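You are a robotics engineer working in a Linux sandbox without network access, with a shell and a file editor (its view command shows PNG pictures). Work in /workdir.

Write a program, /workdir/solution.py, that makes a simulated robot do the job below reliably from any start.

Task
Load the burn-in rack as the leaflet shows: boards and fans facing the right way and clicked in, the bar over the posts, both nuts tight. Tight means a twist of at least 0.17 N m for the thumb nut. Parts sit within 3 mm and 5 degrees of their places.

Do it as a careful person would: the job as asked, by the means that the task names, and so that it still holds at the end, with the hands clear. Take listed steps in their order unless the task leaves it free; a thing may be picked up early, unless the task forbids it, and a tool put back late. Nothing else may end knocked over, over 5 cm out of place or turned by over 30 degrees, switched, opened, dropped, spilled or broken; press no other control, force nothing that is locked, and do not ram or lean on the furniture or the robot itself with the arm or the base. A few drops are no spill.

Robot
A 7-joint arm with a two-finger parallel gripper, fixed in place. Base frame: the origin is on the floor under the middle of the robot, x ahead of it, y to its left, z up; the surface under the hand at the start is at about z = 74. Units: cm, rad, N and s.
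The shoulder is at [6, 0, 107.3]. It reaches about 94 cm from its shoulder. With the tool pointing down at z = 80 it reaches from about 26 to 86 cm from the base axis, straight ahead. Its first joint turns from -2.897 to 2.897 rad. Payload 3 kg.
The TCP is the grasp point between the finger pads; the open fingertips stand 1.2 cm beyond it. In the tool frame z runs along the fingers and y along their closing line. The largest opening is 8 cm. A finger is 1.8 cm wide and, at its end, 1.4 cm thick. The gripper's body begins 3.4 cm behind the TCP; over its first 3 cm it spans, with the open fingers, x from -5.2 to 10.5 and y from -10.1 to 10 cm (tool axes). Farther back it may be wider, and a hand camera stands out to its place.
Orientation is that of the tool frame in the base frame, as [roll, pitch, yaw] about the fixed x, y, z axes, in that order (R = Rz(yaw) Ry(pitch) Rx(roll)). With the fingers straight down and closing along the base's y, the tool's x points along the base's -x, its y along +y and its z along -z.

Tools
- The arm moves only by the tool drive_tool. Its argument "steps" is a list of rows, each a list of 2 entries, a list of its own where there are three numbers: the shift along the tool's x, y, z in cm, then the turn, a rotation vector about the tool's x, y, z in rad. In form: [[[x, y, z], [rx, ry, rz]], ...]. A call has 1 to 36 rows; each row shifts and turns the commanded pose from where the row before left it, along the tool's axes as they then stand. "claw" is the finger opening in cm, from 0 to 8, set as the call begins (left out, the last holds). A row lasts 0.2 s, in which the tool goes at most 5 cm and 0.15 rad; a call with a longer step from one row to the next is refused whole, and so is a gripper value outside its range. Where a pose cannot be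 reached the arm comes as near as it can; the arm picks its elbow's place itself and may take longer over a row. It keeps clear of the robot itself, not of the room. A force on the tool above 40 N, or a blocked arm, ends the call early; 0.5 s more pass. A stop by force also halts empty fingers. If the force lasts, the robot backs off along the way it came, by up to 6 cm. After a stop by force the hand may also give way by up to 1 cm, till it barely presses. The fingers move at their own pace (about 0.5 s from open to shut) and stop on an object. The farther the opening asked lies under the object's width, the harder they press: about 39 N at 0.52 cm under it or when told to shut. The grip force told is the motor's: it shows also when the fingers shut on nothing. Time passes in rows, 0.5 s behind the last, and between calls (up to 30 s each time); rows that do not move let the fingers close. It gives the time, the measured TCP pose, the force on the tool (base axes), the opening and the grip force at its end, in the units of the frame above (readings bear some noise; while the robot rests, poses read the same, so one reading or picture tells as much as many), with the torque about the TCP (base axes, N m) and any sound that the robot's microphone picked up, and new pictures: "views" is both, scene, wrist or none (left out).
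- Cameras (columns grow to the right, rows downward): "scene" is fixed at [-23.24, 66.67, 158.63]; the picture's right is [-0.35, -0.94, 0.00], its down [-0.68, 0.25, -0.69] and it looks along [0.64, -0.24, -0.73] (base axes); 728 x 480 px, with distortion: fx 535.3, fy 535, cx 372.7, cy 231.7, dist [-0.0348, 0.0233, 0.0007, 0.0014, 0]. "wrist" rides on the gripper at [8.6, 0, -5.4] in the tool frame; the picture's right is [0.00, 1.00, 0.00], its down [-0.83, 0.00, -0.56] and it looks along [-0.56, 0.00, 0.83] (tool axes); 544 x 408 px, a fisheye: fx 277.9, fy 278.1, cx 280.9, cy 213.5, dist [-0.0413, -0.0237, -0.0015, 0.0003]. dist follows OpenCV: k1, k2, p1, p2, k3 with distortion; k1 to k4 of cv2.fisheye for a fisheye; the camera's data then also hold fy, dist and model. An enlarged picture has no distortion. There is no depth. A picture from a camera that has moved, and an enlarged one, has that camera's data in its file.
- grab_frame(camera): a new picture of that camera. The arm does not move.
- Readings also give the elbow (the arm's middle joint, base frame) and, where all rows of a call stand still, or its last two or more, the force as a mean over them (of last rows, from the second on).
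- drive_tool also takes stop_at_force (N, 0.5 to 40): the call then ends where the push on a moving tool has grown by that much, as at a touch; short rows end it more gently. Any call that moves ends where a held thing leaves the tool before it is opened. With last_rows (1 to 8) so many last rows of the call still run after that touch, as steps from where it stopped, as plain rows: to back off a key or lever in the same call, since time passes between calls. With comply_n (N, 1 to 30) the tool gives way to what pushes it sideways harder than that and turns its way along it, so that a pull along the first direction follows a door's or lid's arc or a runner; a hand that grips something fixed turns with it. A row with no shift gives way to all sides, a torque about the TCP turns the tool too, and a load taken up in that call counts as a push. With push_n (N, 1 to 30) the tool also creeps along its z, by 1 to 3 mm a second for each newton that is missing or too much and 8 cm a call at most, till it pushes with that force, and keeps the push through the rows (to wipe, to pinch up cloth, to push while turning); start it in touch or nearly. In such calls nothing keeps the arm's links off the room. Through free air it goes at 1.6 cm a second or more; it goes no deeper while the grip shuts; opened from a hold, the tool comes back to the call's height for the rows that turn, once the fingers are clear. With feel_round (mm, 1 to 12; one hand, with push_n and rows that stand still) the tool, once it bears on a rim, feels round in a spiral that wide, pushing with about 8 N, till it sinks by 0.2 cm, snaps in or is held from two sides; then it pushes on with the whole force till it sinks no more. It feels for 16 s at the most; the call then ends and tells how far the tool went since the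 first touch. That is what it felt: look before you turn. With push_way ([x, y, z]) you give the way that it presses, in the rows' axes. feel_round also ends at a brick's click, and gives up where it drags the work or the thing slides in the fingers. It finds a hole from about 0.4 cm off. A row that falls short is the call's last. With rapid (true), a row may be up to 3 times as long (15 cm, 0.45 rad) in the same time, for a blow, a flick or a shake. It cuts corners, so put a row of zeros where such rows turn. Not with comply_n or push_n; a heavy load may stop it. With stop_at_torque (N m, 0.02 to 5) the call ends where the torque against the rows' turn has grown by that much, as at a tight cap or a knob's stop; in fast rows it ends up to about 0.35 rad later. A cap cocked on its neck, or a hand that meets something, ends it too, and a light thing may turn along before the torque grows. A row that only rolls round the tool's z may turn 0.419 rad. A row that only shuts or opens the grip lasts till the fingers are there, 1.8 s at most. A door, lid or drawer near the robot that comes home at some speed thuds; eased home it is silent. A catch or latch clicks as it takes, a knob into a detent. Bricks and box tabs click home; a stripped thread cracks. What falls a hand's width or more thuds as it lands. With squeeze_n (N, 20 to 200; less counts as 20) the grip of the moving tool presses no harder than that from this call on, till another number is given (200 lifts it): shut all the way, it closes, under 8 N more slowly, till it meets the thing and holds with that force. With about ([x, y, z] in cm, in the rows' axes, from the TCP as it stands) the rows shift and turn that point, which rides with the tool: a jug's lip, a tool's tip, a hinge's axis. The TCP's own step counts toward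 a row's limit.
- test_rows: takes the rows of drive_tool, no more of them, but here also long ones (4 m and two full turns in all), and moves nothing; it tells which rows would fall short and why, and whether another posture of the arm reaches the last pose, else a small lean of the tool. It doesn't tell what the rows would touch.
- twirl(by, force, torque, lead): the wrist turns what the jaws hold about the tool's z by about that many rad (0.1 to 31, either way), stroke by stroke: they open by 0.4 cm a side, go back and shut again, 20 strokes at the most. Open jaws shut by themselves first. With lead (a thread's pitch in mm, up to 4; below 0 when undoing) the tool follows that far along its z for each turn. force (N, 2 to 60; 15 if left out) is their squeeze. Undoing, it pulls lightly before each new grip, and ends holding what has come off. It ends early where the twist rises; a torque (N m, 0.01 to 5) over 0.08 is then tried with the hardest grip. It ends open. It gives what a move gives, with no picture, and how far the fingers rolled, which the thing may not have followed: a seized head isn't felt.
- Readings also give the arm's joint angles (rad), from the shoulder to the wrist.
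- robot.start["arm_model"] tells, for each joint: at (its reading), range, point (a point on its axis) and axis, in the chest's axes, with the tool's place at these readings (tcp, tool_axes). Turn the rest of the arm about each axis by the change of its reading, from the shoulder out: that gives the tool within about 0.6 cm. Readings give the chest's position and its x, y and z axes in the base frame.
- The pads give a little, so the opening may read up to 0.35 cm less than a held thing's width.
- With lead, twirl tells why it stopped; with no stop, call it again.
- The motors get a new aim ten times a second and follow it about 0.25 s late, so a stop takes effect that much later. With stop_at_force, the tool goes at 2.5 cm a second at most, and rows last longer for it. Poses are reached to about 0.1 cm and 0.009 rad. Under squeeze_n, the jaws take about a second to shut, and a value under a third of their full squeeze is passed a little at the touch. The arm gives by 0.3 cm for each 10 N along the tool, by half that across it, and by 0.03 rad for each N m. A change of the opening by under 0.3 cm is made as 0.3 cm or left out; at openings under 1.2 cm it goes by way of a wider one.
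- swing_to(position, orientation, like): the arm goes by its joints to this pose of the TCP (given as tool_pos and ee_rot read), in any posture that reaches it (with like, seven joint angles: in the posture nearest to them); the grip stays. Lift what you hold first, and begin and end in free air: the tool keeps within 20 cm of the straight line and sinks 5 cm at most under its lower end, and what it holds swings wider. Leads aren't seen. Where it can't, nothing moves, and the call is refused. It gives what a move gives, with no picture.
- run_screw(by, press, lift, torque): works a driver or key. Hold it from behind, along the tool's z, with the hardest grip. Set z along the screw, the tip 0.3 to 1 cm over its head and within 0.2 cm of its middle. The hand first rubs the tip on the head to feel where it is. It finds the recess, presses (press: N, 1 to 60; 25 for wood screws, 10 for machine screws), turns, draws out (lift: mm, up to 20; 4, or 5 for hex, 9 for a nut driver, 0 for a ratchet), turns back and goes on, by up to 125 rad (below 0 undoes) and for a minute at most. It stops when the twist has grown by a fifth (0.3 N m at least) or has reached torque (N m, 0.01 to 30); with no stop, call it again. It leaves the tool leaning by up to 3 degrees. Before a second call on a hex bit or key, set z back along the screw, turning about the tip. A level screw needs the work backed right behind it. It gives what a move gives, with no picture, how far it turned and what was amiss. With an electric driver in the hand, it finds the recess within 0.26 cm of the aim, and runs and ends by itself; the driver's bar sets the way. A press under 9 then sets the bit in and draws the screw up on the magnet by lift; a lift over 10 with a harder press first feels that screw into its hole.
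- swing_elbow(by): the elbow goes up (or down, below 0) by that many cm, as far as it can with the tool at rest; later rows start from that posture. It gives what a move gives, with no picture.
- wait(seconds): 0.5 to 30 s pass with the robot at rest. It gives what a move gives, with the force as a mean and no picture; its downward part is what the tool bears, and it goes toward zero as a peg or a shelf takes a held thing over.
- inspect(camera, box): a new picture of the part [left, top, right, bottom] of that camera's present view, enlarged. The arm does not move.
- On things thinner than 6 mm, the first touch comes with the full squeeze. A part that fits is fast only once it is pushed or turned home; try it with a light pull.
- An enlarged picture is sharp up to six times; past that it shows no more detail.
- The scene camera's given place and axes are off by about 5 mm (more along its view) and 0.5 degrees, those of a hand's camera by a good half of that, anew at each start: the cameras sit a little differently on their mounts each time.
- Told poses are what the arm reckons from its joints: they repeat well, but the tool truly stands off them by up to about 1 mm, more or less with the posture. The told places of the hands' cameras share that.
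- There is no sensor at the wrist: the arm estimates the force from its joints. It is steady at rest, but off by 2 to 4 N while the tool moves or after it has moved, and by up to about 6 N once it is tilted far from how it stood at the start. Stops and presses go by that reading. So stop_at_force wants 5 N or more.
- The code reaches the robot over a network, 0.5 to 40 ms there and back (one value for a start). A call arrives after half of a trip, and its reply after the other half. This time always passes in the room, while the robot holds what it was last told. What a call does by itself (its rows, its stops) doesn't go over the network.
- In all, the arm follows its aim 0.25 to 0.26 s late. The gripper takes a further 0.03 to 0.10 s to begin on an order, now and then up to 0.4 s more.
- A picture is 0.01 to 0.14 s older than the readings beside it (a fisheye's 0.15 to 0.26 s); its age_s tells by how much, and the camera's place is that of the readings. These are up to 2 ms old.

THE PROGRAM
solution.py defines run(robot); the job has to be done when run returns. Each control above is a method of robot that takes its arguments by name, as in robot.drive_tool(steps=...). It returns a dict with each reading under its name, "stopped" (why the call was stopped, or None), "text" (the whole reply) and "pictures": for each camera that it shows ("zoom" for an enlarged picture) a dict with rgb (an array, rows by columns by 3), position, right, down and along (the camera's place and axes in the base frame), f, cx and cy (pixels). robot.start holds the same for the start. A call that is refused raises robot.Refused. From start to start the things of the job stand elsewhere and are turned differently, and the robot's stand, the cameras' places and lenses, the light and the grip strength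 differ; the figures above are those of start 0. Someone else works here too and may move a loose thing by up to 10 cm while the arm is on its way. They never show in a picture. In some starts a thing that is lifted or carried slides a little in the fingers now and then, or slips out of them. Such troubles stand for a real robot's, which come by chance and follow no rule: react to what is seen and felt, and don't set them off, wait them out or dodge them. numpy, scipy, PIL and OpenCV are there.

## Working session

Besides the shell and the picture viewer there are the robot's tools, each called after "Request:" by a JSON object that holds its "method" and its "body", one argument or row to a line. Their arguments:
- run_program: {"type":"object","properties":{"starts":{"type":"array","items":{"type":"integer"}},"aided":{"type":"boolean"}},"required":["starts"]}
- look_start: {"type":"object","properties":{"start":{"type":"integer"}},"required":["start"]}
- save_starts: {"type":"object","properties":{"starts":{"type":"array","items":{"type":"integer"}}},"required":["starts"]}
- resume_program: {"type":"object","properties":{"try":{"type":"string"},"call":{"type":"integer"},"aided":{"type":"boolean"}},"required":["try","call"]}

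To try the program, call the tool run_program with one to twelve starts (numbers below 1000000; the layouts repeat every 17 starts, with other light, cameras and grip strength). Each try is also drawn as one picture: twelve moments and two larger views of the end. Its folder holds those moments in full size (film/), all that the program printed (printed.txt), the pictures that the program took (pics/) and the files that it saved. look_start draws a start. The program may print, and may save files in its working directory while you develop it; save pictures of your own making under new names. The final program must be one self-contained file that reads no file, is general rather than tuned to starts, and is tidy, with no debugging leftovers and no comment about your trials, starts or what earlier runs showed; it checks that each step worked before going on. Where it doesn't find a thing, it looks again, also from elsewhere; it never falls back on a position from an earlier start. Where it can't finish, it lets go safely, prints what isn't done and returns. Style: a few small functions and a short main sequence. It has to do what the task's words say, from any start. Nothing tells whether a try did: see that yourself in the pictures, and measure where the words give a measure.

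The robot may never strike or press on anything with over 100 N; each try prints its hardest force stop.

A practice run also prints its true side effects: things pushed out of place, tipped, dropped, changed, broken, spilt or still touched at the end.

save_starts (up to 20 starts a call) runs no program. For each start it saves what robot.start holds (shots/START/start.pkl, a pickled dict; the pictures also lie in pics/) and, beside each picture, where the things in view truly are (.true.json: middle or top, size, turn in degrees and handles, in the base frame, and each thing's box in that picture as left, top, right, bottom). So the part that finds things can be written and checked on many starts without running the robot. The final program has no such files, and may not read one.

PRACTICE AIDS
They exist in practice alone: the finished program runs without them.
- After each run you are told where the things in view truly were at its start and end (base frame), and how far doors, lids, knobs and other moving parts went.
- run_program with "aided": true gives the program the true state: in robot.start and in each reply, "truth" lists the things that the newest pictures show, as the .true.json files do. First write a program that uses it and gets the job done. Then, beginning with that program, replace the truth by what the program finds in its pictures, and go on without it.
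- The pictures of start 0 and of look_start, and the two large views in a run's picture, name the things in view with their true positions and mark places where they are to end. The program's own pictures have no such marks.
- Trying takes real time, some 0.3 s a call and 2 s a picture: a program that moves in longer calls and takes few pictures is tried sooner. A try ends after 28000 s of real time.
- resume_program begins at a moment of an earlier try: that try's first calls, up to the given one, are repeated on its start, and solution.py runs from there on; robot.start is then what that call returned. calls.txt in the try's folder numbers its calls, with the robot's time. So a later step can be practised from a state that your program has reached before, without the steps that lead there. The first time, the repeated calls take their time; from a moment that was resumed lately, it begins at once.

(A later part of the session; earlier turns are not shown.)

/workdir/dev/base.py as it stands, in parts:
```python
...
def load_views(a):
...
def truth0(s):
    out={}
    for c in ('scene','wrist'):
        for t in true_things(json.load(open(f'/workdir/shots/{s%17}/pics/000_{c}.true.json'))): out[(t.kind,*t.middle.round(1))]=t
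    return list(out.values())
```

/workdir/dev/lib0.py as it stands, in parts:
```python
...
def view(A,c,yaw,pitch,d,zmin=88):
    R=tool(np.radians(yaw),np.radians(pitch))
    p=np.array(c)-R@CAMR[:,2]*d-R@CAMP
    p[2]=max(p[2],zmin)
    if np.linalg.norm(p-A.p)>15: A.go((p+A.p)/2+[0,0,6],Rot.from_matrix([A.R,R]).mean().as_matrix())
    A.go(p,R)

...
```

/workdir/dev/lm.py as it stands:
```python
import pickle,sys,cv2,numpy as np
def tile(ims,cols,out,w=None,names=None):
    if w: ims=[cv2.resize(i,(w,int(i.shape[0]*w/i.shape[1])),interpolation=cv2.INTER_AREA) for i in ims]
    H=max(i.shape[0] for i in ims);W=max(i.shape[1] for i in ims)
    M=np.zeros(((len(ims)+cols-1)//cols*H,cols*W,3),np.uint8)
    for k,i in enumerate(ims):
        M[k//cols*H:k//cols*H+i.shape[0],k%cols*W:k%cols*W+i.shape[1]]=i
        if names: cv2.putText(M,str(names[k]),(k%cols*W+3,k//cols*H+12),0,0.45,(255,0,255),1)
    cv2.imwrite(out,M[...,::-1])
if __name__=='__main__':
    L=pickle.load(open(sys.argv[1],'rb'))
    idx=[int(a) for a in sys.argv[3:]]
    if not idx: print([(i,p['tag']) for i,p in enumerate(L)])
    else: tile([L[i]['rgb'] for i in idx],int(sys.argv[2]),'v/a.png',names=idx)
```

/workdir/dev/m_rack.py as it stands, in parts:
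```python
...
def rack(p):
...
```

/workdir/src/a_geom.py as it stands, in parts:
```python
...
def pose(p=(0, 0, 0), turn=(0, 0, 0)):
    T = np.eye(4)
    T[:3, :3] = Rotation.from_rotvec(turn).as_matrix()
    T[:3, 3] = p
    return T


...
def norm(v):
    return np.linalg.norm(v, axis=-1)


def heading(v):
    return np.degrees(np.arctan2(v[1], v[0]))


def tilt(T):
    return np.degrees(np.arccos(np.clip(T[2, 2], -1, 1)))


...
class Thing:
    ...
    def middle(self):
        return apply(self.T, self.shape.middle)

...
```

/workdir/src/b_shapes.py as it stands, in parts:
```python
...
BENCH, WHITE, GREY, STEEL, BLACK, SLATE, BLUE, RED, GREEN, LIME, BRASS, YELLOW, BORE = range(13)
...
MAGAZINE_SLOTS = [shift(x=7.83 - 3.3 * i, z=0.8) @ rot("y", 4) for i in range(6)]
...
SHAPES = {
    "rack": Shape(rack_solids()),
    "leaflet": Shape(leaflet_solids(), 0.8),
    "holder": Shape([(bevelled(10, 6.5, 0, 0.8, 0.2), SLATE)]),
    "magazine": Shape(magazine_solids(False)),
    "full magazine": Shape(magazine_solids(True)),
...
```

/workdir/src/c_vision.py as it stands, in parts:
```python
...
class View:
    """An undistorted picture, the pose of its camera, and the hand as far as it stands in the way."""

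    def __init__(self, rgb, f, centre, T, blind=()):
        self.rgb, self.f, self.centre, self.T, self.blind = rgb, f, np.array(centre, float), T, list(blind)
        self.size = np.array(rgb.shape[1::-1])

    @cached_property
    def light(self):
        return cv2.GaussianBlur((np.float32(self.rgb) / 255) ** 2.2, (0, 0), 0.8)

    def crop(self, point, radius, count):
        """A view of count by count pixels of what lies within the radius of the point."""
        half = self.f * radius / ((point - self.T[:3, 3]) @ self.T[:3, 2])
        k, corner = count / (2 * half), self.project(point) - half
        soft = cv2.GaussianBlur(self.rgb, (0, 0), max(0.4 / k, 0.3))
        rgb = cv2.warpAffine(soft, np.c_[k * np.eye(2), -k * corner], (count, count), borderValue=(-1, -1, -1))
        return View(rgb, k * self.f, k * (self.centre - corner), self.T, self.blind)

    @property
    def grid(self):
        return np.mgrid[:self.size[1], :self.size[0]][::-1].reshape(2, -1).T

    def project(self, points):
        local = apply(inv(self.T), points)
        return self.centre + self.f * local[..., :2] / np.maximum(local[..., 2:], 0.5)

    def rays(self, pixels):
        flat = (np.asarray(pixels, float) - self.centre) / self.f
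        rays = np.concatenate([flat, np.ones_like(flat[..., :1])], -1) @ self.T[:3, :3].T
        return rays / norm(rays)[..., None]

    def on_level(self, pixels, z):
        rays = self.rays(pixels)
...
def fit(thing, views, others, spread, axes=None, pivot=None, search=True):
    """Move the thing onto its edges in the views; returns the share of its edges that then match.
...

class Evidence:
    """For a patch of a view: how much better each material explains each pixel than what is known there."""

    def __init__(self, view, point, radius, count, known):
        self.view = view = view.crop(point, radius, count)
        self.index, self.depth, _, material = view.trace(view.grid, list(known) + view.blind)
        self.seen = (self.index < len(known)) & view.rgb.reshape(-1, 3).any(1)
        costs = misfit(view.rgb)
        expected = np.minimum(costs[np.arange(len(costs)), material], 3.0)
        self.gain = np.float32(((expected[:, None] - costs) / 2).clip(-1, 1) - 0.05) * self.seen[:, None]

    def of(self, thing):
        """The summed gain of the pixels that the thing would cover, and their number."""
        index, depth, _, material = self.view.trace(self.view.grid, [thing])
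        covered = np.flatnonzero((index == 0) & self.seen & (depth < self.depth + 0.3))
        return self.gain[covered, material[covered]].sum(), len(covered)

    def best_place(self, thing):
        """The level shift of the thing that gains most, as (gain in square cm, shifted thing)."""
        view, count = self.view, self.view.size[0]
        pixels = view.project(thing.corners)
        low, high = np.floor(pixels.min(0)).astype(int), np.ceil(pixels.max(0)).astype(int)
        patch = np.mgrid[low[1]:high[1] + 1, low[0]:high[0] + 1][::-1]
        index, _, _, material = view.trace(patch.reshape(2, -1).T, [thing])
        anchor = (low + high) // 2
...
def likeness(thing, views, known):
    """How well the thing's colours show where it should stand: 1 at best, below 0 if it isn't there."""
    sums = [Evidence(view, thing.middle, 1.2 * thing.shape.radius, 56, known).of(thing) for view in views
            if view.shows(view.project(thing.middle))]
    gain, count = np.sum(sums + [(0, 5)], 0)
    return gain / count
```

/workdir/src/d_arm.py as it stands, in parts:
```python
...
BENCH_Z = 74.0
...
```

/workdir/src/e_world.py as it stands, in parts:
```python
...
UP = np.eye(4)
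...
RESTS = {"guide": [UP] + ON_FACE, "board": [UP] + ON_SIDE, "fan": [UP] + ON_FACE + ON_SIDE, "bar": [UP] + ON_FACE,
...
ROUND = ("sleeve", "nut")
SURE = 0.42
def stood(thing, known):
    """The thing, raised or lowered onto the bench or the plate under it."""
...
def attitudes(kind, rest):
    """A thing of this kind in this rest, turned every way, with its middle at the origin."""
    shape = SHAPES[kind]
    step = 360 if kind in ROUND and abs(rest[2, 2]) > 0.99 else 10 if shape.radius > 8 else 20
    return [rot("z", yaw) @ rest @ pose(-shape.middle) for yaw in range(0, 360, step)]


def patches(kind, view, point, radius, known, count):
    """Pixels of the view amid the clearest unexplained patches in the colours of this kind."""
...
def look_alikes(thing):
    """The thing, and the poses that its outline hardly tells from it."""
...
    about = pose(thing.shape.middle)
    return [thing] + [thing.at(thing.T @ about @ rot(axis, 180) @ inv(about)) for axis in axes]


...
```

```bash
cd /workdir && cat src/e_world.py src/f_cell.py
```

```text
# ------------------------------------------------------------------ what is on the bench

UP = np.eye(4)
ON_FACE, ON_SIDE = [rot("x", 90), rot("x", -90)], [rot("y", 90), rot("y", -90)]
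RESTS = {"guide": [UP] + ON_FACE, "board": [UP] + ON_SIDE, "fan": [UP] + ON_FACE + ON_SIDE, "bar": [UP] + ON_FACE,
         "sleeve": [UP, ON_FACE[0]], "nut": [UP, rot("x", 46), ON_FACE[0], rot("x", 180)]}
MARKS = {"rack": [BLUE], "holder": [SLATE], "full magazine": [GREEN, BLACK], "guide": [RED],
         "board": [GREEN, BLACK], "fan": [BLACK], "sleeve": [WHITE], "bar": [BLACK, SLATE], "nut": [BRASS]}
FLOORS = {"rack": PLATE, "holder": 0.8, "magazine": 0.8}
ROUND = ("sleeve", "nut")
SURE = 0.42


def stood(thing, known):
    """The thing, raised or lowered onto the bench or the plate under it."""
    floor = 0.0
    for other in known if thing.kind in RESTS else []:
        local = apply(inv(other.T), thing.middle)
        if other.kind in FLOORS and ((local > other.shape.low) & (local < other.shape.high))[:2].all():
            floor = FLOORS[other.kind]
    return thing.at(shift(z=BENCH_Z + floor - thing.corners[:, 2].min()) @ thing.T)


def attitudes(kind, rest):
    """A thing of this kind in this rest, turned every way, with its middle at the origin."""
    shape = SHAPES[kind]
    step = 360 if kind in ROUND and abs(rest[2, 2]) > 0.99 else 10 if shape.radius > 8 else 20
    return [rot("z", yaw) @ rest @ pose(-shape.middle) for yaw in range(0, 360, step)]


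def patches(kind, view, point, radius, known, count):
    """Pixels of the view amid the clearest unexplained patches in the colours of this kind."""
    evidence = Evidence(view, point, radius + 0.5 * SHAPES[kind].radius, 220, known)
    small = evidence.view
    gain = np.maximum(evidence.gain[:, MARKS[kind]].max(1), 0).reshape(220, 220)
    size = 0.4 * SHAPES[kind].radius * small.f / norm(point - view.T[:3, 3])
    score = (cv2.GaussianBlur(gain, (0, 0), 0.7 * size) - cv2.GaussianBlur(gain, (0, 0), 2 * size)).ravel()
    places = small.on_level(small.grid, BENCH_Z + 1)
    score[norm((places - point)[:, :2]) > radius] = 0
    found = []
    while len(found) < count and score.max() > 0.01:
        best = score.argmax()
        found.append(view.project(places[best]))
        score[norm(small.grid - small.grid[best]) < 2.5 * size] = 0
    return found


def rate(thing, views, known):
    """Fits the thing to the views; near 1 where both its edges and its colours show, near 0 where it isn't."""
    size = thing.shape.radius
    share = fit(thing, views, known, [0.2 + 0.06 * size] * 2 + [0.2, *[1 + 8 / size] * 2, 4 + 8 / size])
    return 0.65 * share + 0.35 * likeness(thing, views, known)


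def guess(kind, view, pixel, known):
    """For each rest of this kind, the pose near the pixel that explains the view's colours best."""
    shape, guesses = SHAPES[kind], []
    evidence = Evidence(view, view.on_level(pixel, BENCH_Z + shape.middle[2]), 1.7 * shape.radius, 72, known)
    for rest in RESTS.get(kind, [UP]):
        places = []
        for attitude in attitudes(kind, rest):
            thing = stood(Thing(kind, shape, pose(view.on_level(pixel, BENCH_Z)) @ attitude), known)
            thing.T = pose(view.on_level(pixel, thing.middle[2])) @ attitude
            places.append(evidence.best_place(thing))
        best = max(places, key=lambda place: place[0])[1]
        guesses.append(stood(evidence.best_place(stood(best, known))[1], known))
    return guesses


def overlap(a, b):
    return norm(a.middle - b.middle) < 2 or a.gap(b) < -0.2


def search(kind, zones, views, known, count=1):
    """Up to count things of this kind; each zone is a view, and the point and radius to search in it."""
    looks = {thing: likeness(thing, views, known) for view, point, radius in zones
             for pixel in patches(kind, view, point, radius, known, count + 2)
             for thing in guess(kind, view, pixel, known)}
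    guesses, ratings = sorted(looks, key=looks.get, reverse=True), {}
    for _ in range(count + 2):
        here = [thing for thing in guesses if overlap(thing, guesses[0]) and looks[thing] > -0.1]
        guesses = [thing for thing in guesses if not overlap(thing, guesses[0])]
        rests = {tuple(thing.T[2, :3].round(1)): thing for thing in reversed(here)}
        ratings.update({thing: rate(thing, views, known) for first in rests.values() for thing in look_alikes(first)})
    trace("search", kind, [f"{ratings[t]:.2f}@{t.middle[0]:.0f},{t.middle[1]:.0f}/{tilt(t.T):.0f}" for t in sorted(ratings, key=ratings.get, reverse=True)[:7]])  #D
    found = []
    for thing in sorted(ratings, key=ratings.get, reverse=True):
        if ratings[thing] > SURE and not any(overlap(thing, other) for other in found):
            found.append(thing)
    return found[:count]


def look_alikes(thing):
    """The thing, and the poses that its outline hardly tells from it."""
    axes = {"rack": "z", "guide": "z", "fan": "z", "full magazine": "z"}.get(thing.kind, "")
    about = pose(thing.shape.middle)
    return [thing] + [thing.at(thing.T @ about @ rot(axis, 180) @ inv(about)) for axis in axes]


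def search_leaflet(views, rack):
    """The leaflet behind the rack, by its pattern of dark pictures on white, with its rating."""
    shape, eye = SHAPES["leaflet"], np.array([0, -90.0, 50])
    rays = np.mgrid[-22:22:1.8, 0:1, -8:27:1.4].reshape(3, -1).T - eye
    depth, face = shape.cast(eye, rays)
    hit = np.isfinite(depth)
    points, pattern = eye + rays[hit] * depth[hit, None], 1.0 * (shape.materials[face[hit]] == WHITE)
    pattern = (pattern - pattern.mean()) / pattern.std()
    places = np.mgrid[-24:24:1.5, 18:42:1.5, 0:1].reshape(3, -1).T
    turns = [rot("z", yaw) for yaw in range(-44, 45, 4)]
    match = np.zeros((len(turns), len(places)))
    for view in views:
        shade = cv2.GaussianBlur(tone(view.rgb)[..., 2], (0, 0), 0.8 * view.f / norm(rack.middle - view.T[:3, 3]))
        for row, turn in zip(match, turns):
            pixels = np.float32(view.project(apply(rack.T, apply(turn, points) + places[:, None])))
            seen = cv2.remap(shade, pixels[..., 0], pixels[..., 1], cv2.INTER_LINEAR, borderValue=5.0)
            row += seen @ pattern / (seen.std(1) + 0.05)
    i, j = np.unravel_index(match.argmax(), match.shape)
    leaflet = Thing("leaflet", shape, rack.T @ pose(places[j]) @ turns[i])
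    return fit(leaflet, views, [rack], [1, 1, 0.3, 0.5, 0.5, 3]), leaflet


def in_sight(eye, thing, others):
    """The share of the thing that the others do not hide from the eye."""
    rays = apply(thing.T, thing.shape.points[::len(thing.shape.points) // 40]) - eye
    depths = [other.shape.cast(apply(inv(other.T), eye), rays @ other.T[:3, :3])[0] for other in others]
    return (np.min(depths + [np.full(len(rays), 1)], 0) > 0.98).mean()


# ------------------------------------------------------------------ moving and looking among the things

def raised(T, height):
    return shift(z=height) @ T


class Cell:
    """The arm, the things known to be on the bench, and the part in the hand (in the tool frame)."""

    def __init__(self, robot):
        self.arm, self.things, self.load = Arm(robot), [], None
        self.rack, self.sightings = None, []
        self.headroom = 27.0

    def besides(self, *things):
        return [thing for thing in self.things if thing not in things]

    def clearance(self, T, opening, obstacles, wrist=None, load=None):
        bodies = [Thing("hand", hand_shape(round(opening, 1)), T)]
        bodies += [Thing("wrist", WRIST, pose(wrist))] if wrist is not None else []
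        bodies += [load.at(T @ load.T)] if load else []
        above = min(body.corners[:, 2].min() for body in bodies) - BENCH_Z - self.headroom
        return min([above] + [body.gap(thing) for body in bodies for thing in obstacles])

    def passable(self, poses, margin):
        within, wrists = self.arm.reaches(poses)
        return within.all() and all(self.clearance(T, self.arm.opening, self.things, wrist, self.load) > margin
                                    for T, wrist in zip(poses, wrists))

    def route(self, goal):
        """The lowest clear way to the goal: up, round the robot, and down."""
        arm, start = self.arm, self.arm.T
        tight = min([0.6] + [self.clearance(T, arm.opening, self.things, load=self.load) for T in (start, goal)]) - 0.15
        for rise in (0, 2, 4, 6, 8, 10, 13, 16, 20, 25, 30):
            level = min(start[2, 3], goal[2, 3]) + rise
            A, B = (raised(T, max(0, level - T[2, 3])) for T in (start, goal))
            up, down = line(start, A, 1.6), line(B, goal, 1.6)
            if self.passable([A, B] + arm.arc(A, B, 2.2), 1.2) and self.passable(up + down, tight):
                return up + [A] + arm.arc(A, B, 4) + [B] + down
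        return None

    def travel(self, goal):
        way = self.route(goal)
        if way is None:
            raise Trouble("there is no clear way for the hand")
        if not self.arm.follow(way, 3):
            raise Trouble(self.arm.stopped)

    def vantages(self, point, distance):
        """Reachable poses from which the camera sees the point at this distance."""
        poses = []
        for yaw, pitch in product(range(0, 360, 30), (0, 15, 30)):
            T = rot("z", yaw) @ DOWN @ rot("y", pitch)
            camera = T @ self.arm.mount @ rot("x", 6)
            poses.append(pose(point - camera[:3, 3] - distance * camera[:3, 2]) @ T)
        return [T for T, within in zip(poses, self.arm.reaches(poses)[0]) if within]

    def tour(self, thing, distance, count):
        """Brings the camera to count places, well apart, with a good sight of the thing; stops at each."""
        arm, point, used = self.arm, thing.middle, []
        options = []
        for T in self.vantages(point, distance) + self.vantages(point, distance + 9):
            eye = (T @ arm.mount)[:3, 3]
            if self.clearance(T, arm.opening, self.things, load=self.load) > 1.3:
                merit = 2 * in_sight(eye, thing, self.besides(thing)) - norm(eye - point) / 15
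                options.append((T, (eye - point) / norm(eye - point), merit))
        while options and len(used) < count:
            spin = arm.polar(arm.T)[5]
            options.sort(key=lambda o: o[2] - abs(arm.polar(o[0])[5] - spin) / 500
                         + 2 * min([0.55] + [norm(o[1] - side) for side in used]))
            T, side, _ = options.pop()
            way = self.route(T)
            if way:
                if not arm.follow(way, 3):
                    raise Trouble(arm.stopped)
                used.append(side)
                yield

    def watch(self, thing, distance, radius, count=2):
        return [self.arm.look(thing.middle, radius) for _ in self.tour(thing, distance, count)]

    def calibrate(self, views):
        """Finds where the rack stands and how the camera sits on the hand from all views of the rack so far."""
        arm, rack = self.arm, self.rack
        marks = np.vstack([box(-14.6, 14.6, -4.6, 8.4, PLATE, PLATE)[:4], [(*post, POST_TOP) for post in POSTS]])
        for view in views:
            seen = rack.at(rack.T)
            share = fit(seen, [view], self.besides(rack), [1.2, 1.2, 0.3, 0.5, 0.5, 1.5])
            trace("calibrate", share, inv(rack.T) @ seen.T)  #D
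            if share > 0.5:
                self.sightings.append((view.T @ inv(arm.mount_error), apply(inv(view.T) @ seen.T, marks)))
        if len(self.sightings) < 2:
            raise Trouble("the hand's camera does not see the rack")
        level = shift(*rack.T[:2, 3], BENCH_Z) @ rot("z", heading(rack.T[:3, 0]))

        def errors(x):
            found = [x / (0.35, 0.35, 0.35, 0.006, 0.006, 0.006, 5, 5, 0.03, 0.0005, 0.0005, 1)]
            for camera, seen in self.sightings:
                local = apply(inv(camera @ pose(x[:3], x[3:6])) @ level @ pose(x[6:9], x[9:]), marks)
                found.append((local * seen[:, 2:] / local[:, 2:] - seen)[:, :2].ravel() / 0.06)
            return np.concatenate(found)

        x = least_squares(errors, np.zeros(12), loss="soft_l1", f_scale=2).x
        arm.mount_error, rack.T = pose(x[:3], x[3:6]), level @ pose(x[6:9], x[9:])
        trace("calibrated", arm.mount_error, rack.T, 0.06 * errors(x)[12:].std())  #D

    def find_rack(self):
        arm = self.arm
        for bearing in (None, -30, 70, 20):
            if bearing is not None:
                self.travel(arm.from_polar((bearing, 45, 8, 0, 0, 0)))
            views = [arm.look_from_outside()]
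            views += [arm.look(apply(arm.T, (-15, 0, 40)), 80)] if bearing is not None else []
            for view in views:
                for rack in search("rack", [(view, np.array([35, 15, BENCH_Z]), 55)], [view], []):
                    return rack
        raise Trouble("the rack was not found")

    def survey(self):
        """Finds the rack, the leaflet, the holders and the parts, from above."""
        arm, self.rack = self.arm, self.find_rack()
        rack, wide, near = self.rack, [], []
        self.things = [rack]
        for _ in self.tour(rack, 42, 4):
            wide.append(arm.look(rack.middle, 80))
            near.append(arm.look(rack.middle, 19))
        self.calibrate(near)
        share, leaflet = search_leaflet(wide, rack)
        trace("leaflet", share, inv(rack.T) @ leaflet.T)  #D
        if share < 0.35:
            raise Trouble("the leaflet was not found")
        self.things.append(leaflet)
        self.headroom, zones, views = 13.0, [], []
        for x, y in ((-26, 0), (2, -5), (30, 0)):
            place = rack.at(rack.T @ shift(x, y - 2, -4))
            views += self.watch(place, 40, 27)
            zones.append((max(views[-2:], key=lambda view: -view.T[2, 2]), place.middle, 23))
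        for magazine in search("full magazine", zones, views, self.things):
            self.things.append(Thing("magazine", SHAPES["magazine"], magazine.T))
            self.things += [Thing("board", SHAPES["board"], magazine.T @ slot) for slot in MAGAZINE_SLOTS]
        for kind, count in (("holder", 1), ("guide", 2), ("fan", 2), ("bar", 1), ("nut", 2), ("sleeve", 2)):
            self.things += search(kind, zones, views, self.things, count)
        self.headroom = 0.0
        self.calibrate(self.watch(rack, 26, 17, 3))
```

```bash
cd /workdir && cat dev/hook.py dev/e8.py dev/base.py dev/sv.py dev/cmp.py; ls runs shots start0 2>/dev/null | head -120
```

```text
import pickle, time as _time
_T0 = _time.time(); _VIEWS = []; _STATE = {}
np.set_printoptions(precision=2, suppress=True, linewidth=200)
def _fmt(a):
    if isinstance(a, np.ndarray) and a.shape == (4, 4): return f"<{a[:3,3]} r{np.degrees(rotvec(a))}>"
    if isinstance(a, Thing): return f"{a.kind}<{a.middle} yaw {heading(a.T[:3,0]):.1f} tilt {tilt(a.T):.1f}>"
    if isinstance(a, (float, np.floating)): return f"{a:.2f}"
    if isinstance(a, list): return "[" + " ".join(map(_fmt, a)) + "]"
    return str(a)
def trace(*a):
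    with open("log.txt", "a") as f: print(f"{_time.time()-_T0:.0f}s c{_STATE.get('n',0)} v{len(_VIEWS)}", *map(_fmt, a), file=f)
def keep_view(view, arm):
    cell = _STATE.get("cell")
    d = dict(jpg=cv2.imencode(".jpg", view.rgb, [1, 96])[1], f=view.f, centre=view.centre, T=view.T, tool=arm.T, opening=arm.opening,
             things=[(t.kind, t.T) for t in cell.things] if cell else [], load=(cell.load.kind, cell.load.T) if cell and cell.load else None)
    _VIEWS.append(0); view.n = len(_VIEWS) - 1
    with open("views.pkl", "ab") as f: pickle.dump(d, f)
class _Spy:
    def __init__(s, r): s.r = r; s.start = r.start; s.Refused = r.Refused
    def __getattr__(s, n):
        def call(**k):
            _STATE["n"] = _STATE.get("n", 0) + 1
            o = getattr(s.r, n)(**k); s.last = o
            if "truth" in o: _STATE["truth"] = o["truth"]
            extra = [l for l in o["text"].split("\n") if l.split(":")[0] not in ("time_s","tool_pos","ee_rot","force","moment","opening","gripper_force","joint angles","elbow","chest position","chest axes","mean force","joints allow a turn about the tool's z of")]
            if n not in ("inspect", "grab_frame") and (extra or o["stopped"]): trace("  *", n, {a: b for a, b in k.items() if a != "steps"}, o.get("time_s"), o.get("tool_pos"), o.get("force"), o.get("opening"), " | ".join(extra)[:330])
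            return o
        return call
def run(robot):
    cell = _STATE["cell"] = Cell(_Spy(robot))
    cell.survey()
    for t in cell.things: trace("thing", t)
    pickle.dump(([(t.kind, t.T) for t in cell.things], cell.arm.mount_error, cell.arm.gain), open("state.pkl", "wb"))
import pickle,sys,time,json,glob
sys.path.insert(0,'/workdir/dev')
for f in sorted(glob.glob('/workdir/src/[a-y]_*.py')): exec(compile(open(f).read(),f,'exec'))
from lm import tile
np.set_printoptions(precision=2,suppress=True,linewidth=170)
def trace(*a): print(*a)
def told(p):
    T=np.eye(4); T[:3,:3]=Rotation.from_matrix(np.c_[p['right'],p['down'],p['along']]).as_matrix(); T[:3,3]=p['position']; return T
def mkview(p,H=np.eye(4)):
    rgb=p['rgb']
    if p.get('model')=='radial':
        K=np.array([[p['f'],0,p['cx']],[0,p['fy'],p['cy']],[0,0,1]]); rgb=cv2.undistort(rgb,K,p['dist'])
    return View(rgb,p['f'],(p['cx'],p['cy']),told(p)@H)
def overlay(v,things,others=(),z=1):
    im=cv2.resize(v.rgb,None,fx=z,fy=z,interpolation=cv2.INTER_CUBIC)
    for t in things:
        o=Outline(v,t,[x for x in list(things)+list(others) if x is not t],0.2,most=1500)
        if not len(o.index): continue
        off,cl=o.peaks(1.5)
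        for p,a,c in zip(o.pixels,off,cl):
            cv2.circle(im,tuple(np.rint((p+.5)*z-.5).astype(int).tolist()),0 if o.scale*z<12 else 1,(0,255,0) if abs(a)<1.3 and c>.3 else (255,0,255),-1)
    return im
def ps(T): return f'{T[:3,3]} yaw {heading(T[:3,0]):.1f} tilt {tilt(T):.1f}'
KINDS={'card guide':'guide','spacer sleeve':'sleeve','hold-down bar':'bar','burn-in board':'board','cooling fan':'fan','thumb nut':'nut','fittings holder':'holder'}
def true_things(truth):
    out=[]
    for t in (truth['things'] if isinstance(truth,dict) else truth):
        k=KINDS.get(t['name'])
        if k:
            th=Thing(k,SHAPES[k],pose(t['centre'])@rot('z',t['yaw']+(180 if k=='guide' else 0))@pose(-SHAPES[k].middle)); th.tilt=t['tilt']
            if k=='board': th.T=pose(t['centre'])@rot('z',t['yaw'])@rot('y',4)@pose(-SHAPES[k].middle)
            if k=='holder': th.T[2,3]=74
            out.append(th)
    return out
def survey_views(s):
    L,truth,mount=pickle.load(open(glob.glob(f'/workdir/runs/01[12]_start{s}/log.pkl')[0],'rb'))
    g=white_balance(L[0]['rgb']); V=[]
    for p in L:
        v=mkview(p); v.own=white_balance(v.rgb)/g; v.rgb=balanced(v.rgb,g); v.blind=[Thing('hand',blind_shape(8.0),p['T'])]; v.tag=p['tag']; V.append(v)
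    TT=true_things(truth)
    if not any(t.kind=='holder' for t in TT): TT+=[t for t in true_things(L[-2]['truth']) if t.kind=='holder']
    return V,TT
def scene_view(s):
    d=pickle.load(open(f'/workdir/shots/{s}/start.pkl','rb')); v=mkview(d['pictures']['scene']); v.rgb=balanced(v.rgb,white_balance(v.rgb)); return v
def rundir(a): return sorted(glob.glob(f'/workdir/runs/*_start{a}'))[-1] if str(a).isdigit() else '/workdir/runs/'+a
def load_views(a):
    V=[]
    with open(rundir(a)+'/views.pkl','rb') as f:
        while True:
            try: d=pickle.load(f)
            except EOFError: break
            v=View(cv2.imdecode(d['jpg'],1),d['f'],d['centre'],d['T'],[Thing('hand',blind_shape(round(d['opening'],1)),d['tool'])])
            v.tool=d['tool']; v.things=[Thing(k,SHAPES[k],T) for k,T in d['things']]; v.load=d['load'] and Thing(d['load'][0],SHAPES[d['load'][0]],d['tool']@d['load'][1]); V.append(v)
    return V
def truth0(s):
    out={}
    for c in ('scene','wrist'):
        for t in true_things(json.load(open(f'/workdir/shots/{s%17}/pics/000_{c}.true.json'))): out[(t.kind,*t.middle.round(1))]=t
    return list(out.values())
exec(open('/workdir/dev/base.py').read())
# usage: sv.py run cols width i j k ...   (overlay with the things known at the next view)
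V=load_views(sys.argv[1]); idx=[int(a) for a in sys.argv[4:]]
ims=[]
for i in idx:
    v=V[i]; w=V[min(i+1,len(V)-1)]
    T=list(w.things)+([v.load] if v.load else [])
    ims.append(overlay(v,[t for t in T if v.shows(v.project(t.corners),-20).any()]) if int(sys.argv[3])>0 else v.rgb)
tile(ims,int(sys.argv[2]),'v/a.png',w=abs(int(sys.argv[3])),names=idx)
exec(open('/workdir/dev/base.py').read())
for a in sys.argv[1:]:
    try: things=pickle.load(open(rundir(a)+'/state.pkl','rb'))[0]
    except Exception as e: print(a,'none'); continue
    TT=truth0(int(a)); out=[]; n={}
    for k,T in things:
        t=Thing(k,SHAPES[k],T); C=[x for x in TT if x.kind==k]; n[k]=n.get(k,0)+1
        if not C: continue
        x=min(C,key=lambda x:norm(x.middle-t.middle)); d=norm(x.middle-t.middle)
        dy=0 if k in ROUND or x.tilt>5 else (heading(x.T[:3,0])-heading(T[:3,0])+180)%360-180
        if k in('bar','holder'): dy=(dy+90)%180-90
        if d>.3 or abs(dy)>2 or abs(tilt(T)-x.tilt)>3: out.append(f'{k} d{d:.1f} yaw{dy:.0f} tilt{tilt(T):.0f}/{x.tilt}')
    miss={k:c-n.get(k,0) for k,c in dict(guide=2,board=6,fan=2,sleeve=2,bar=1,nut=2,holder=1,magazine=1).items() if n.get(k,0)!=c}
    print(a,out,miss)
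runs:
002_start2
003_start15
004_start2
005_start2
006_start2
007_start2
008_start2
009_start2
010_start2
011_start0
011_start1
011_start2
011_start3
011_start4
011_start5
011_start6
011_start7
011_start8
012_start10
012_start11
012_start12
012_start13
012_start14
012_start15
012_start16
012_start9
013_start15
014_start15
015_start1
015_start13
015_start14
015_start15
015_start16
015_start5
015_start8
015_start9

shots:
0
1
10
11
12
13
14
15
16
2
3
4
5
6
7
8
9

start0:
pics
```

```bash
cd /workdir && python dev/cmp.py 1 5 8 9 13 14 15 16; cat runs/015_start1/log.txt; cat dev/lm.py; ls runs/015_start1 runs/015_start1/*
```

```text
1 ['guide d0.4 yaw0 tilt2/0', 'fan d0.5 yaw1 tilt3/0', 'nut d0.4 yaw0 tilt1/0'] {'fan': 1, 'bar': 1}
5 [] {'bar': 1}
8 ['board d0.4 yaw1 tilt5/4', 'board d0.3 yaw1 tilt5/4', 'fan d0.3 yaw1 tilt1/0', 'nut d0.3 yaw0 tilt5/0', 'sleeve d0.2 yaw0 tilt4/0', 'sleeve d0.4 yaw0 tilt1/0'] {'fan': 1, 'bar': 1}
9 [] {'fan': 1}
13 [] {'bar': 1}
14 ['board d0.3 yaw-0 tilt4/4', 'board d0.4 yaw-0 tilt4/4', 'board d0.3 yaw-0 tilt4/4', 'board d0.4 yaw-0 tilt4/4', 'board d0.3 yaw-0 tilt4/4', 'board d0.4 yaw-0 tilt4/4', 'guide d0.3 yaw-0 tilt1/0', 'bar d0.5 yaw-1 tilt1/0'] {'nut': 1}
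15 [] {}
16 [] {'guide': 1, 'fan': 1, 'bar': 1}
4s c1 v0 search rack [0.70@41,48/0 0.53@41,48/1 0.36@102,70/2 0.36@102,69/2 0.22@90,-6/0 0.10@90,-5/0]
15s c13 v8 calibrate 0.82 <[-0.41  1.25 -0.02] r[-0.    0.33  0.03]>
16s c13 v8 calibrate 0.87 <[-0.45  1.27  0.01] r[-0.15  0.12  0.09]>
16s c13 v8 calibrate 0.77 <[-0.52  1.19 -0.03] r[-0.1   0.23  0.06]>
17s c13 v8 calibrate 0.86 <[-0.54  1.2   0.01] r[-0.13  0.14  0.07]>
17s c13 v8 calibrated <[ 0.06 -0.07 -0.03] r[-0.09  0.02 -0.09]> <[40.61 47.76 73.99] r[  0.01  -0.01 -44.7 ]> 0.02
22s c13 v8 leaflet 0.70 <[-11.66  30.96   0.18] r[ -0.62   0.71 -10.41]>
61s c25 v14 search full magazine [0.74@17,61/0 0.36@17,60/1 0.23@65,30/1 0.20@65,30/0 0.08@20,22/1 0.08@20,22/0]
73s c25 v14 search holder [0.63@63,28/1 0.20@31,12/1 0.03@-1,26/0]
124s c25 v14 search guide [0.86@53,21/2 0.83@60,45/0 0.74@60,45/0 0.69@53,21/1 0.68@62,47/0 0.63@61,46/0 0.32@59,45/91]
170s c25 v14 search fan [0.64@63,35/3 0.43@62,35/1 0.14@59,37/90 0.14@59,37/90 0.14@62,34/88 0.12@59,37/89 0.12@59,37/89]
191s c25 v14 search bar [0.13@58,62/1]
204s c25 v14 search nut [0.90@75,35/1 0.73@75,35/178 0.69@75,35/45 0.68@59,28/1 0.57@74,35/94 0.56@59,28/34 0.56@59,28/81]
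209s c25 v14 search sleeve [0.86@66,21/1 0.58@55,31/2 0.16@68,18/90 -0.03@45,27/90]
216s c31 v17 calibrate 0.87 <[0.02 0.05 0.03] r[ 0.   -0.05  0.03]>
217s c31 v17 calibrate 0.87 <[-0.02  0.1   0.01] r[-0.03  0.02 -0.03]>
217s c31 v17 calibrate 0.87 <[0.05 0.02 0.04] r[0.09 0.03 0.04]>
217s c31 v17 calibrated <[ 0.19 -0.05 -0.01] r[-0.06 -0.15  0.  ]> <[40.62 47.77 73.99] r[  0.01  -0.01 -44.84]> 0.02
217s c31 v17 thing rack<[41.95 49.11 79.12] yaw -44.8 tilt 0.0>
217s c31 v17 thing leaflet<[52.08 76.38 87.5 ] yaw -55.1 tilt 0.9>
217s c31 v17 thing magazine<[17.37 60.51 74.62] yaw -122.9 tilt 0.3>
217s c31 v17 thing board<[12.65 53.17 79.31] yaw -122.9 tilt 3.8>
217s c31 v17 thing board<[14.44 55.94 79.29] yaw -122.9 tilt 3.8>
217s c31 v17 thing board<[16.23 58.72 79.28] yaw -122.9 tilt 3.8>
217s c31 v17 thing board<[18.02 61.49 79.27] yaw -122.9 tilt 3.8>
217s c31 v17 thing board<[19.81 64.26 79.25] yaw -122.9 tilt 3.8>
217s c31 v17 thing board<[21.6  67.03 79.24] yaw -122.9 tilt 3.8>
217s c31 v17 thing holder<[63.08 28.48 74.5 ] yaw 135.7 tilt 0.9>
217s c31 v17 thing guide<[52.95 21.3  76.35] yaw 120.7 tilt 1.6>
217s c31 v17 thing guide<[59.77 44.55 76.02] yaw -136.7 tilt 0.3>
217s c31 v17 thing fan<[62.52 34.71 78.19] yaw -45.2 tilt 2.7>
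217s c31 v17 thing nut<[74.62 34.77 74.69] yaw 0.1 tilt 1.5>
217s c31 v17 thing nut<[58.95 27.9  75.44] yaw 0.8 tilt 1.2>
217s c31 v17 thing sleeve<[66.04 20.72 78.14] yaw -0.1 tilt 0.6>
217s c31 v17 thing sleeve<[55.33 31.26 78.15] yaw 0.2 tilt 1.8>
import pickle,sys,cv2,numpy as np
def tile(ims,cols,out,w=None,names=None):
    if w: ims=[cv2.resize(i,(w,int(i.shape[0]*w/i.shape[1])),interpolation=cv2.INTER_AREA) for i in ims]
    H=max(i.shape[0] for i in ims);W=max(i.shape[1] for i in ims)
    M=np.zeros(((len(ims)+cols-1)//cols*H,cols*W,3),np.uint8)
    for k,i in enumerate(ims):
        M[k//cols*H:k//cols*H+i.shape[0],k%cols*W:k%cols*W+i.shape[1]]=i
        if names: cv2.putText(M,str(names[k]),(k%cols*W+3,k//cols*H+12),0,0.45,(255,0,255),1)
    cv2.imwrite(out,M[...,::-1])
if __name__=='__main__':
    L=pickle.load(open(sys.argv[1],'rb'))
    idx=[int(a) for a in sys.argv[3:]]
    if not idx: print([(i,p['tag']) for i,p in enumerate(L)])
    else: tile([L[i]['rgb'] for i in idx],int(sys.argv[2]),'v/a.png',names=idx)
runs/015_start1/calls.txt
runs/015_start1/film.png
runs/015_start1/log.txt
runs/015_start1/printed.txt
runs/015_start1/solution.py
runs/015_start1/state.pkl
runs/015_start1/views.pkl

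runs/015_start1:
calls.txt
film
film.png
log.txt
pics
printed.txt
solution.py
state.pkl
views.pkl

runs/015_start1/film:
00_0s.png
01_0s.png
02_8s.png
03_14s.png
04_20s.png
05_32s.png
06_39s.png
07_48s.png
08_56s.png
09_91s.png
10_100s.png
11_100s.png

runs/015_start1/pics:
000_scene.json
000_scene.png
000_wrist.json
000_wrist.png
001_scene.json
001_scene.png
004_zoom.json
004_zoom.png
005_zoom.json
005_zoom.png
008_zoom.json
008_zoom.png
009_zoom.json
009_zoom.png
012_zoom.json
012_zoom.png
013_zoom.json
013_zoom.png
015_zoom.json
015_zoom.png
016_zoom.json
016_zoom.png
019_zoom.json
019_zoom.png
022_zoom.json
022_zoom.png
024_zoom.json
024_zoom.png
027_zoom.json
027_zoom.png
029_zoom.json
029_zoom.png
032_zoom.json
032_zoom.png
035_zoom.json
035_zoom.png
037_zoom.json
037_zoom.png
040_zoom.json
040_zoom.png
```

View /workdir/start0/pics/000_scene.png

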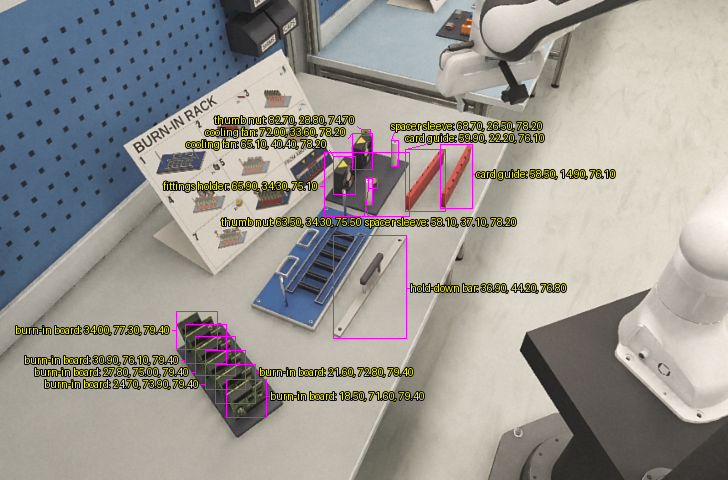

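```bash
cd /workdir && python dev/sv.py 015_start1 3 -520 8 9 10 11 12 13
```

```text
(no output)
```

View /workdir/v/a.png

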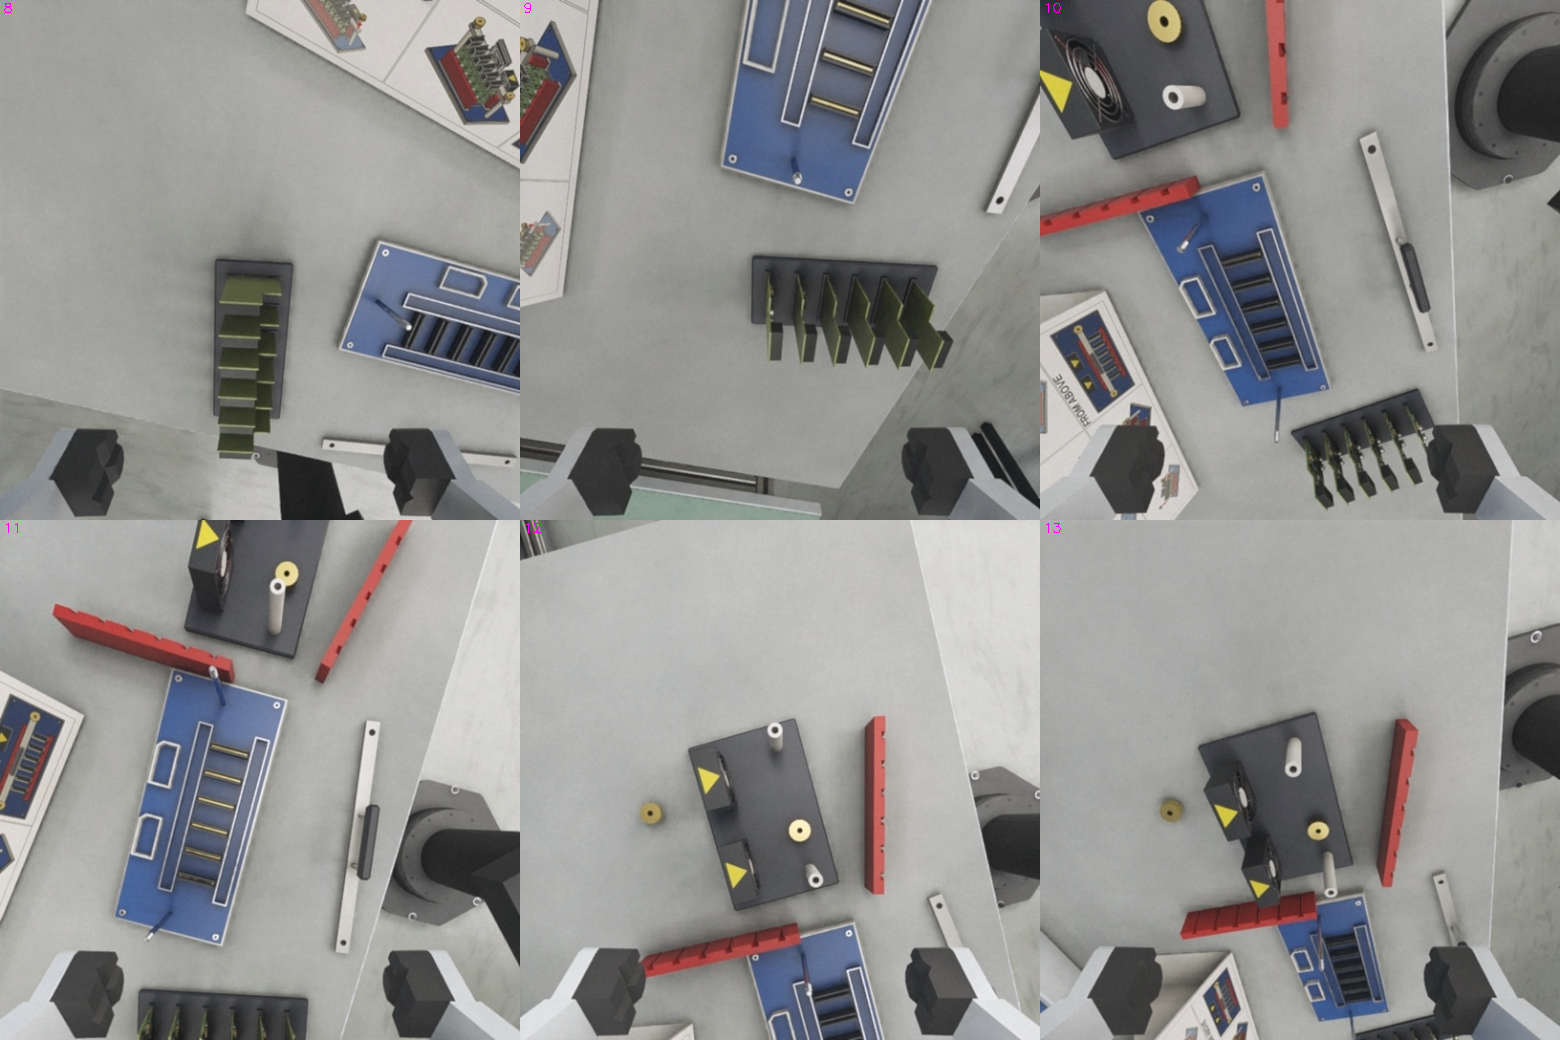

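```bash
cd /workdir && python - <<'EOF'
import re
p='src/c_vision.py'; s=open(p).read()
old=s[s.index('    def crop(self'):s.index('    @property\n    def grid')]
new='''    @cached_property
    def misfit(self):
        return misfit(self.rgb)

    @cached_property
    def small(self):
        return self.scaled(np.zeros(2), 260 / self.size[0], 260 * self.size // self.size[0])

    def scaled(self, corner, k, size):
        soft = cv2.GaussianBlur(self.rgb, (0, 0), max(0.4 / k, 0.3))
        rgb = cv2.warpAffine(soft, np.c_[k * np.eye(2), -k * corner], size)
        return View(rgb, k * self.f, k * (self.centre - corner), self.T, self.blind)

    def crop(self, point, radius, count):
        """A view of count by count pixels of what lies within the radius of the point."""
        half = self.f * radius / max((point - self.T[:3, 3]) @ self.T[:3, 2], radius)
        return self.scaled(self.project(point) - half, count / (2 * half), (count, count))

'''
s=s.replace(old,new)
old=s[s.index('class Evidence'):s.index('    def of(self')]
new='''class Evidence:
    """How much better each material explains each pixel of a view than what is known to be there."""

    def __init__(self, view, known):
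        self.view, costs = view, view.misfit
        self.index, self.depth, _, material = view.trace(view.grid, list(known) + view.blind)
        self.seen = (self.index < len(known)) & view.rgb.reshape(-1, 3).any(1)
        expected = np.minimum(costs[np.arange(len(costs)), material], 3.0)
        self.gain = np.float32(((expected[:, None] - costs) / 2).clip(-1, 1) - 0.05) * self.seen[:, None]

    def at(self, points, material):
        """For a grid of points: the material's gain there, and whether the view shows them."""
        pixels = np.float32(self.view.project(points))
        layers = np.float32(np.c_[self.gain[:, material].clip(0), self.seen]).reshape(*self.view.size[::-1], 2)
        return cv2.remap(layers, pixels[..., 0], pixels[..., 1], cv2.INTER_LINEAR)

'''
s=s.replace(old,new)
s=s.replace("Evidence(view, thing.middle, 1.2 * thing.shape.radius, 56, known).of(thing)","Evidence(view.crop(thing.middle, 1.2 * thing.shape.radius, 56), known).of(thing)")
open(p,'w').write(s)

p='src/e_world.py'; s=open(p).read()
old=s[s.index('MARKS = '):s.index('FLOORS')]
new='''# What gives a thing away: patches of a material, with their size and height.
MARKS = {"rack": [(BLUE, 6, 1.4)], "holder": [(SLATE, 5, 0.8)], "full magazine": [(GREEN, 4, 6)],
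         "guide": [(RED, 3, 2.5)], "board": [(GREEN, 2, 1), (GREEN, 2, 6)], "fan": [(YELLOW, 0.8, 7.2), (BLACK, 2, 2)],
         "sleeve": [(WHITE, 0.8, 6), (WHITE, 0.8, 1)], "bar": [(SLATE, 1.2, 5), (SLATE, 1.2, 1)],
         "nut": [(BRASS, 1, 1.6)]}
'''
s=s.replace(old,new)
old=s[s.index('def patches'):s.index('def look_alikes')]
new='''def patches(kind, views, point, radius, known):
    """Places within the radius of the point where the views agree on unexplained marks of this kind."""
    evidences = [Evidence(view.small, known) for view in views]
    steps = np.arange(-radius, radius, 0.4)
    offsets = np.dstack(np.meshgrid(steps, steps, [0.0]))
    for material, size, height in MARKS[kind]:
        places = offsets + (*point[:2], BENCH_Z + height)
        gain, seen = sum(evidence.at(places, material) for evidence in evidences).transpose(2, 0, 1)
        gain = gain / (seen + 0.5)
        score = cv2.GaussianBlur(gain, (0, 0), 1.7 * size) - cv2.GaussianBlur(gain, (0, 0), 5 * size)
        score[norm(offsets) > radius] = 0
        for rank in range(3):
            best = np.unravel_index(score.argmax(), score.shape)
            if score[best] > 0.01:
                yield rank, places[best]
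            score[norm(places - places[best]) < max(2.5 * size, 0.7 * SHAPES[kind].radius)] = 0


def best_views(views, point, count):
    """The views that show the point largest and clear of their borders."""
    def merit(view):
        pixel = view.project(point)
        return min(0.25, min(*(pixel / view.size), *(1 - pixel / view.size))) * view.f / norm(point - view.T[:3, 3])

    return sorted((view for view in views if merit(view) > 0), key=merit, reverse=True)[:count]


def guesses(kind, view, place, known):
    """For each rest of this kind, the pose near the place that explains the view's colours best."""
    shape = SHAPES[kind]
    evidence = Evidence(view.crop(place, 1.9 * shape.radius, 80), known)
    for rest in RESTS.get(kind, [UP]):
        places = [evidence.best_place(stood(Thing(kind, shape, pose(place) @ attitude), known))
                  for attitude in attitudes(kind, rest)]
        best = max(places, key=lambda option: option[0])[1]
        yield stood(evidence.best_place(stood(best, known))[1], known)


def rate(thing, views, known):
    """Fits the thing to the views; near 1 where both its edges and its colours show, near 0 where it isn't."""
    size = thing.shape.radius
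    share = fit(thing, views, known, [0.2 + 0.06 * size] * 2 + [0.2, *[1 + 8 / size] * 2, 4 + 8 / size])
    return 0.65 * share + 0.35 * likeness(thing, views, known)


def search(kind, views, point, radius, known):
    """The thing of this kind that shows best within the radius of the point, or None."""
    ratings = {None: SURE}
    for _, place in sorted(patches(kind, views, point, radius, known), key=lambda patch: patch[0]):
        sight = best_views(views, place, 3)
        looks = {thing: likeness(thing, sight, known) for view in sight[:2] for thing in guesses(kind, view, place, known)}
        rests = {tuple(thing.T[2, :3].round(1)): thing for thing in sorted(looks, key=looks.get)
                 if looks[thing] > max(-0.1, max(looks.values()) - 0.2)}
        ratings.update({thing: rate(thing, sight, known) for first in rests.values() for thing in look_alikes(first)})
        if max(ratings.values()) > 0.62:
            break
    trace("search", kind, [f"{ratings[t]:.2f}@{t.middle[0]:.0f},{t.middle[1]:.0f}/{tilt(t.T):.0f}" for t in sorted(ratings, key=ratings.get, reverse=True)[:6] if t])  #D
    return max(ratings, key=ratings.get)


'''
s=s.replace(old,new)
open(p,'w').write(s)
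EOF
cat > dev/t7.py <<'EOF'
exec(open('/workdir/dev/base.py').read())
cv2.setNumThreads(1)
VERB='-v' in sys.argv
def trace(*a):
    if VERB: print(*a)
for a in [x for x in sys.argv[1:] if x!='-v']:
    V=load_views('015_start'+a); views=V[8:14]; known=list(V[8].things); rack=known[0]; t0=time.time(); times=[]
    for kind in ["full magazine","holder","guide","guide","fan","fan","bar","nut","nut","sleeve","sleeve"]:
        t1=time.time(); t=search(kind,views,rack.middle,52,known); times.append(round(time.time()-t1))
        if t and kind=="full magazine": known+=[Thing("magazine",SHAPES["magazine"],t.T)]+[Thing("board",SHAPES["board"],t.T@s) for s in MAGAZINE_SLOTS]
        elif t: known.append(t)
    TT=truth0(int(a)); out=[]; n={}
    for t in known:
        k=t.kind; C=[x for x in TT if x.kind==k]; n[k]=n.get(k,0)+1
        if not C: continue
        x=min(C,key=lambda x:norm(x.middle-t.middle)); d=norm(x.middle-t.middle)
        dy=0 if k in ROUND or x.tilt>5 else (heading(x.T[:3,0])-heading(t.T[:3,0])+180)%360-180
        if k in('bar','holder'): dy=(dy+90)%180-90
        if d>.5 or abs(dy)>2 or abs(tilt(t.T)-x.tilt)>5: out.append(f'{k} d{d:.1f} yaw{dy:.0f} tilt{tilt(t.T):.0f}/{x.tilt}')
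    miss={k:c-n.get(k,0) for k,c in dict(guide=2,board=6,fan=2,sleeve=2,bar=1,nut=2,holder=1,magazine=1).items() if n.get(k,0)!=c}
    print(a,out,miss,times,flush=True)
EOF
export OMP_NUM_THREADS=1 OPENBLAS_NUM_THREADS=1; python dev/t7.py -v 1 & python dev/t7.py 8 > /tmp/o8; wait; cat /tmp/o8
```

```text
search full magazine ['0.74@17,60/1', '0.33@17,60/1']
search holder ['0.66@63,28/2']
search guide ['0.83@60,45/0', '0.75@60,45/0']
search guide ['0.85@53,21/2', '0.68@53,21/1']
search fan ['0.67@62,35/3', '0.50@63,34/91', '0.46@62,35/1', '0.45@63,34/90', '0.30@66,31/90']
search fan ['0.62@69,28/2', '0.62@69,28/2', '0.58@22,26/90', '0.58@22,26/90', '0.56@21,24/90', '0.56@21,24/90']
search bar ['0.37@67,66/90', '0.37@67,66/90', '0.23@64,65/90', '0.23@24,34/90', '0.22@55,62/1']
search nut ['0.69@59,28/1', '0.57@58,28/41', '0.53@59,28/90']
search nut ['0.86@75,35/2', '0.69@75,35/176', '0.67@74,35/45', '0.61@74,35/93']
search sleeve ['0.86@66,21/1']
search sleeve ['0.67@55,31/1']
1 [] {'bar': 1} [3, 1, 3, 2, 3, 7, 8, 2, 2, 2, 2]
8 ['fan d55.2 yaw92 tilt89/0', 'bar d0.5 yaw1 tilt1/0'] {} [3, 1, 3, 2, 4, 5, 8, 3, 2, 2, 4]
```

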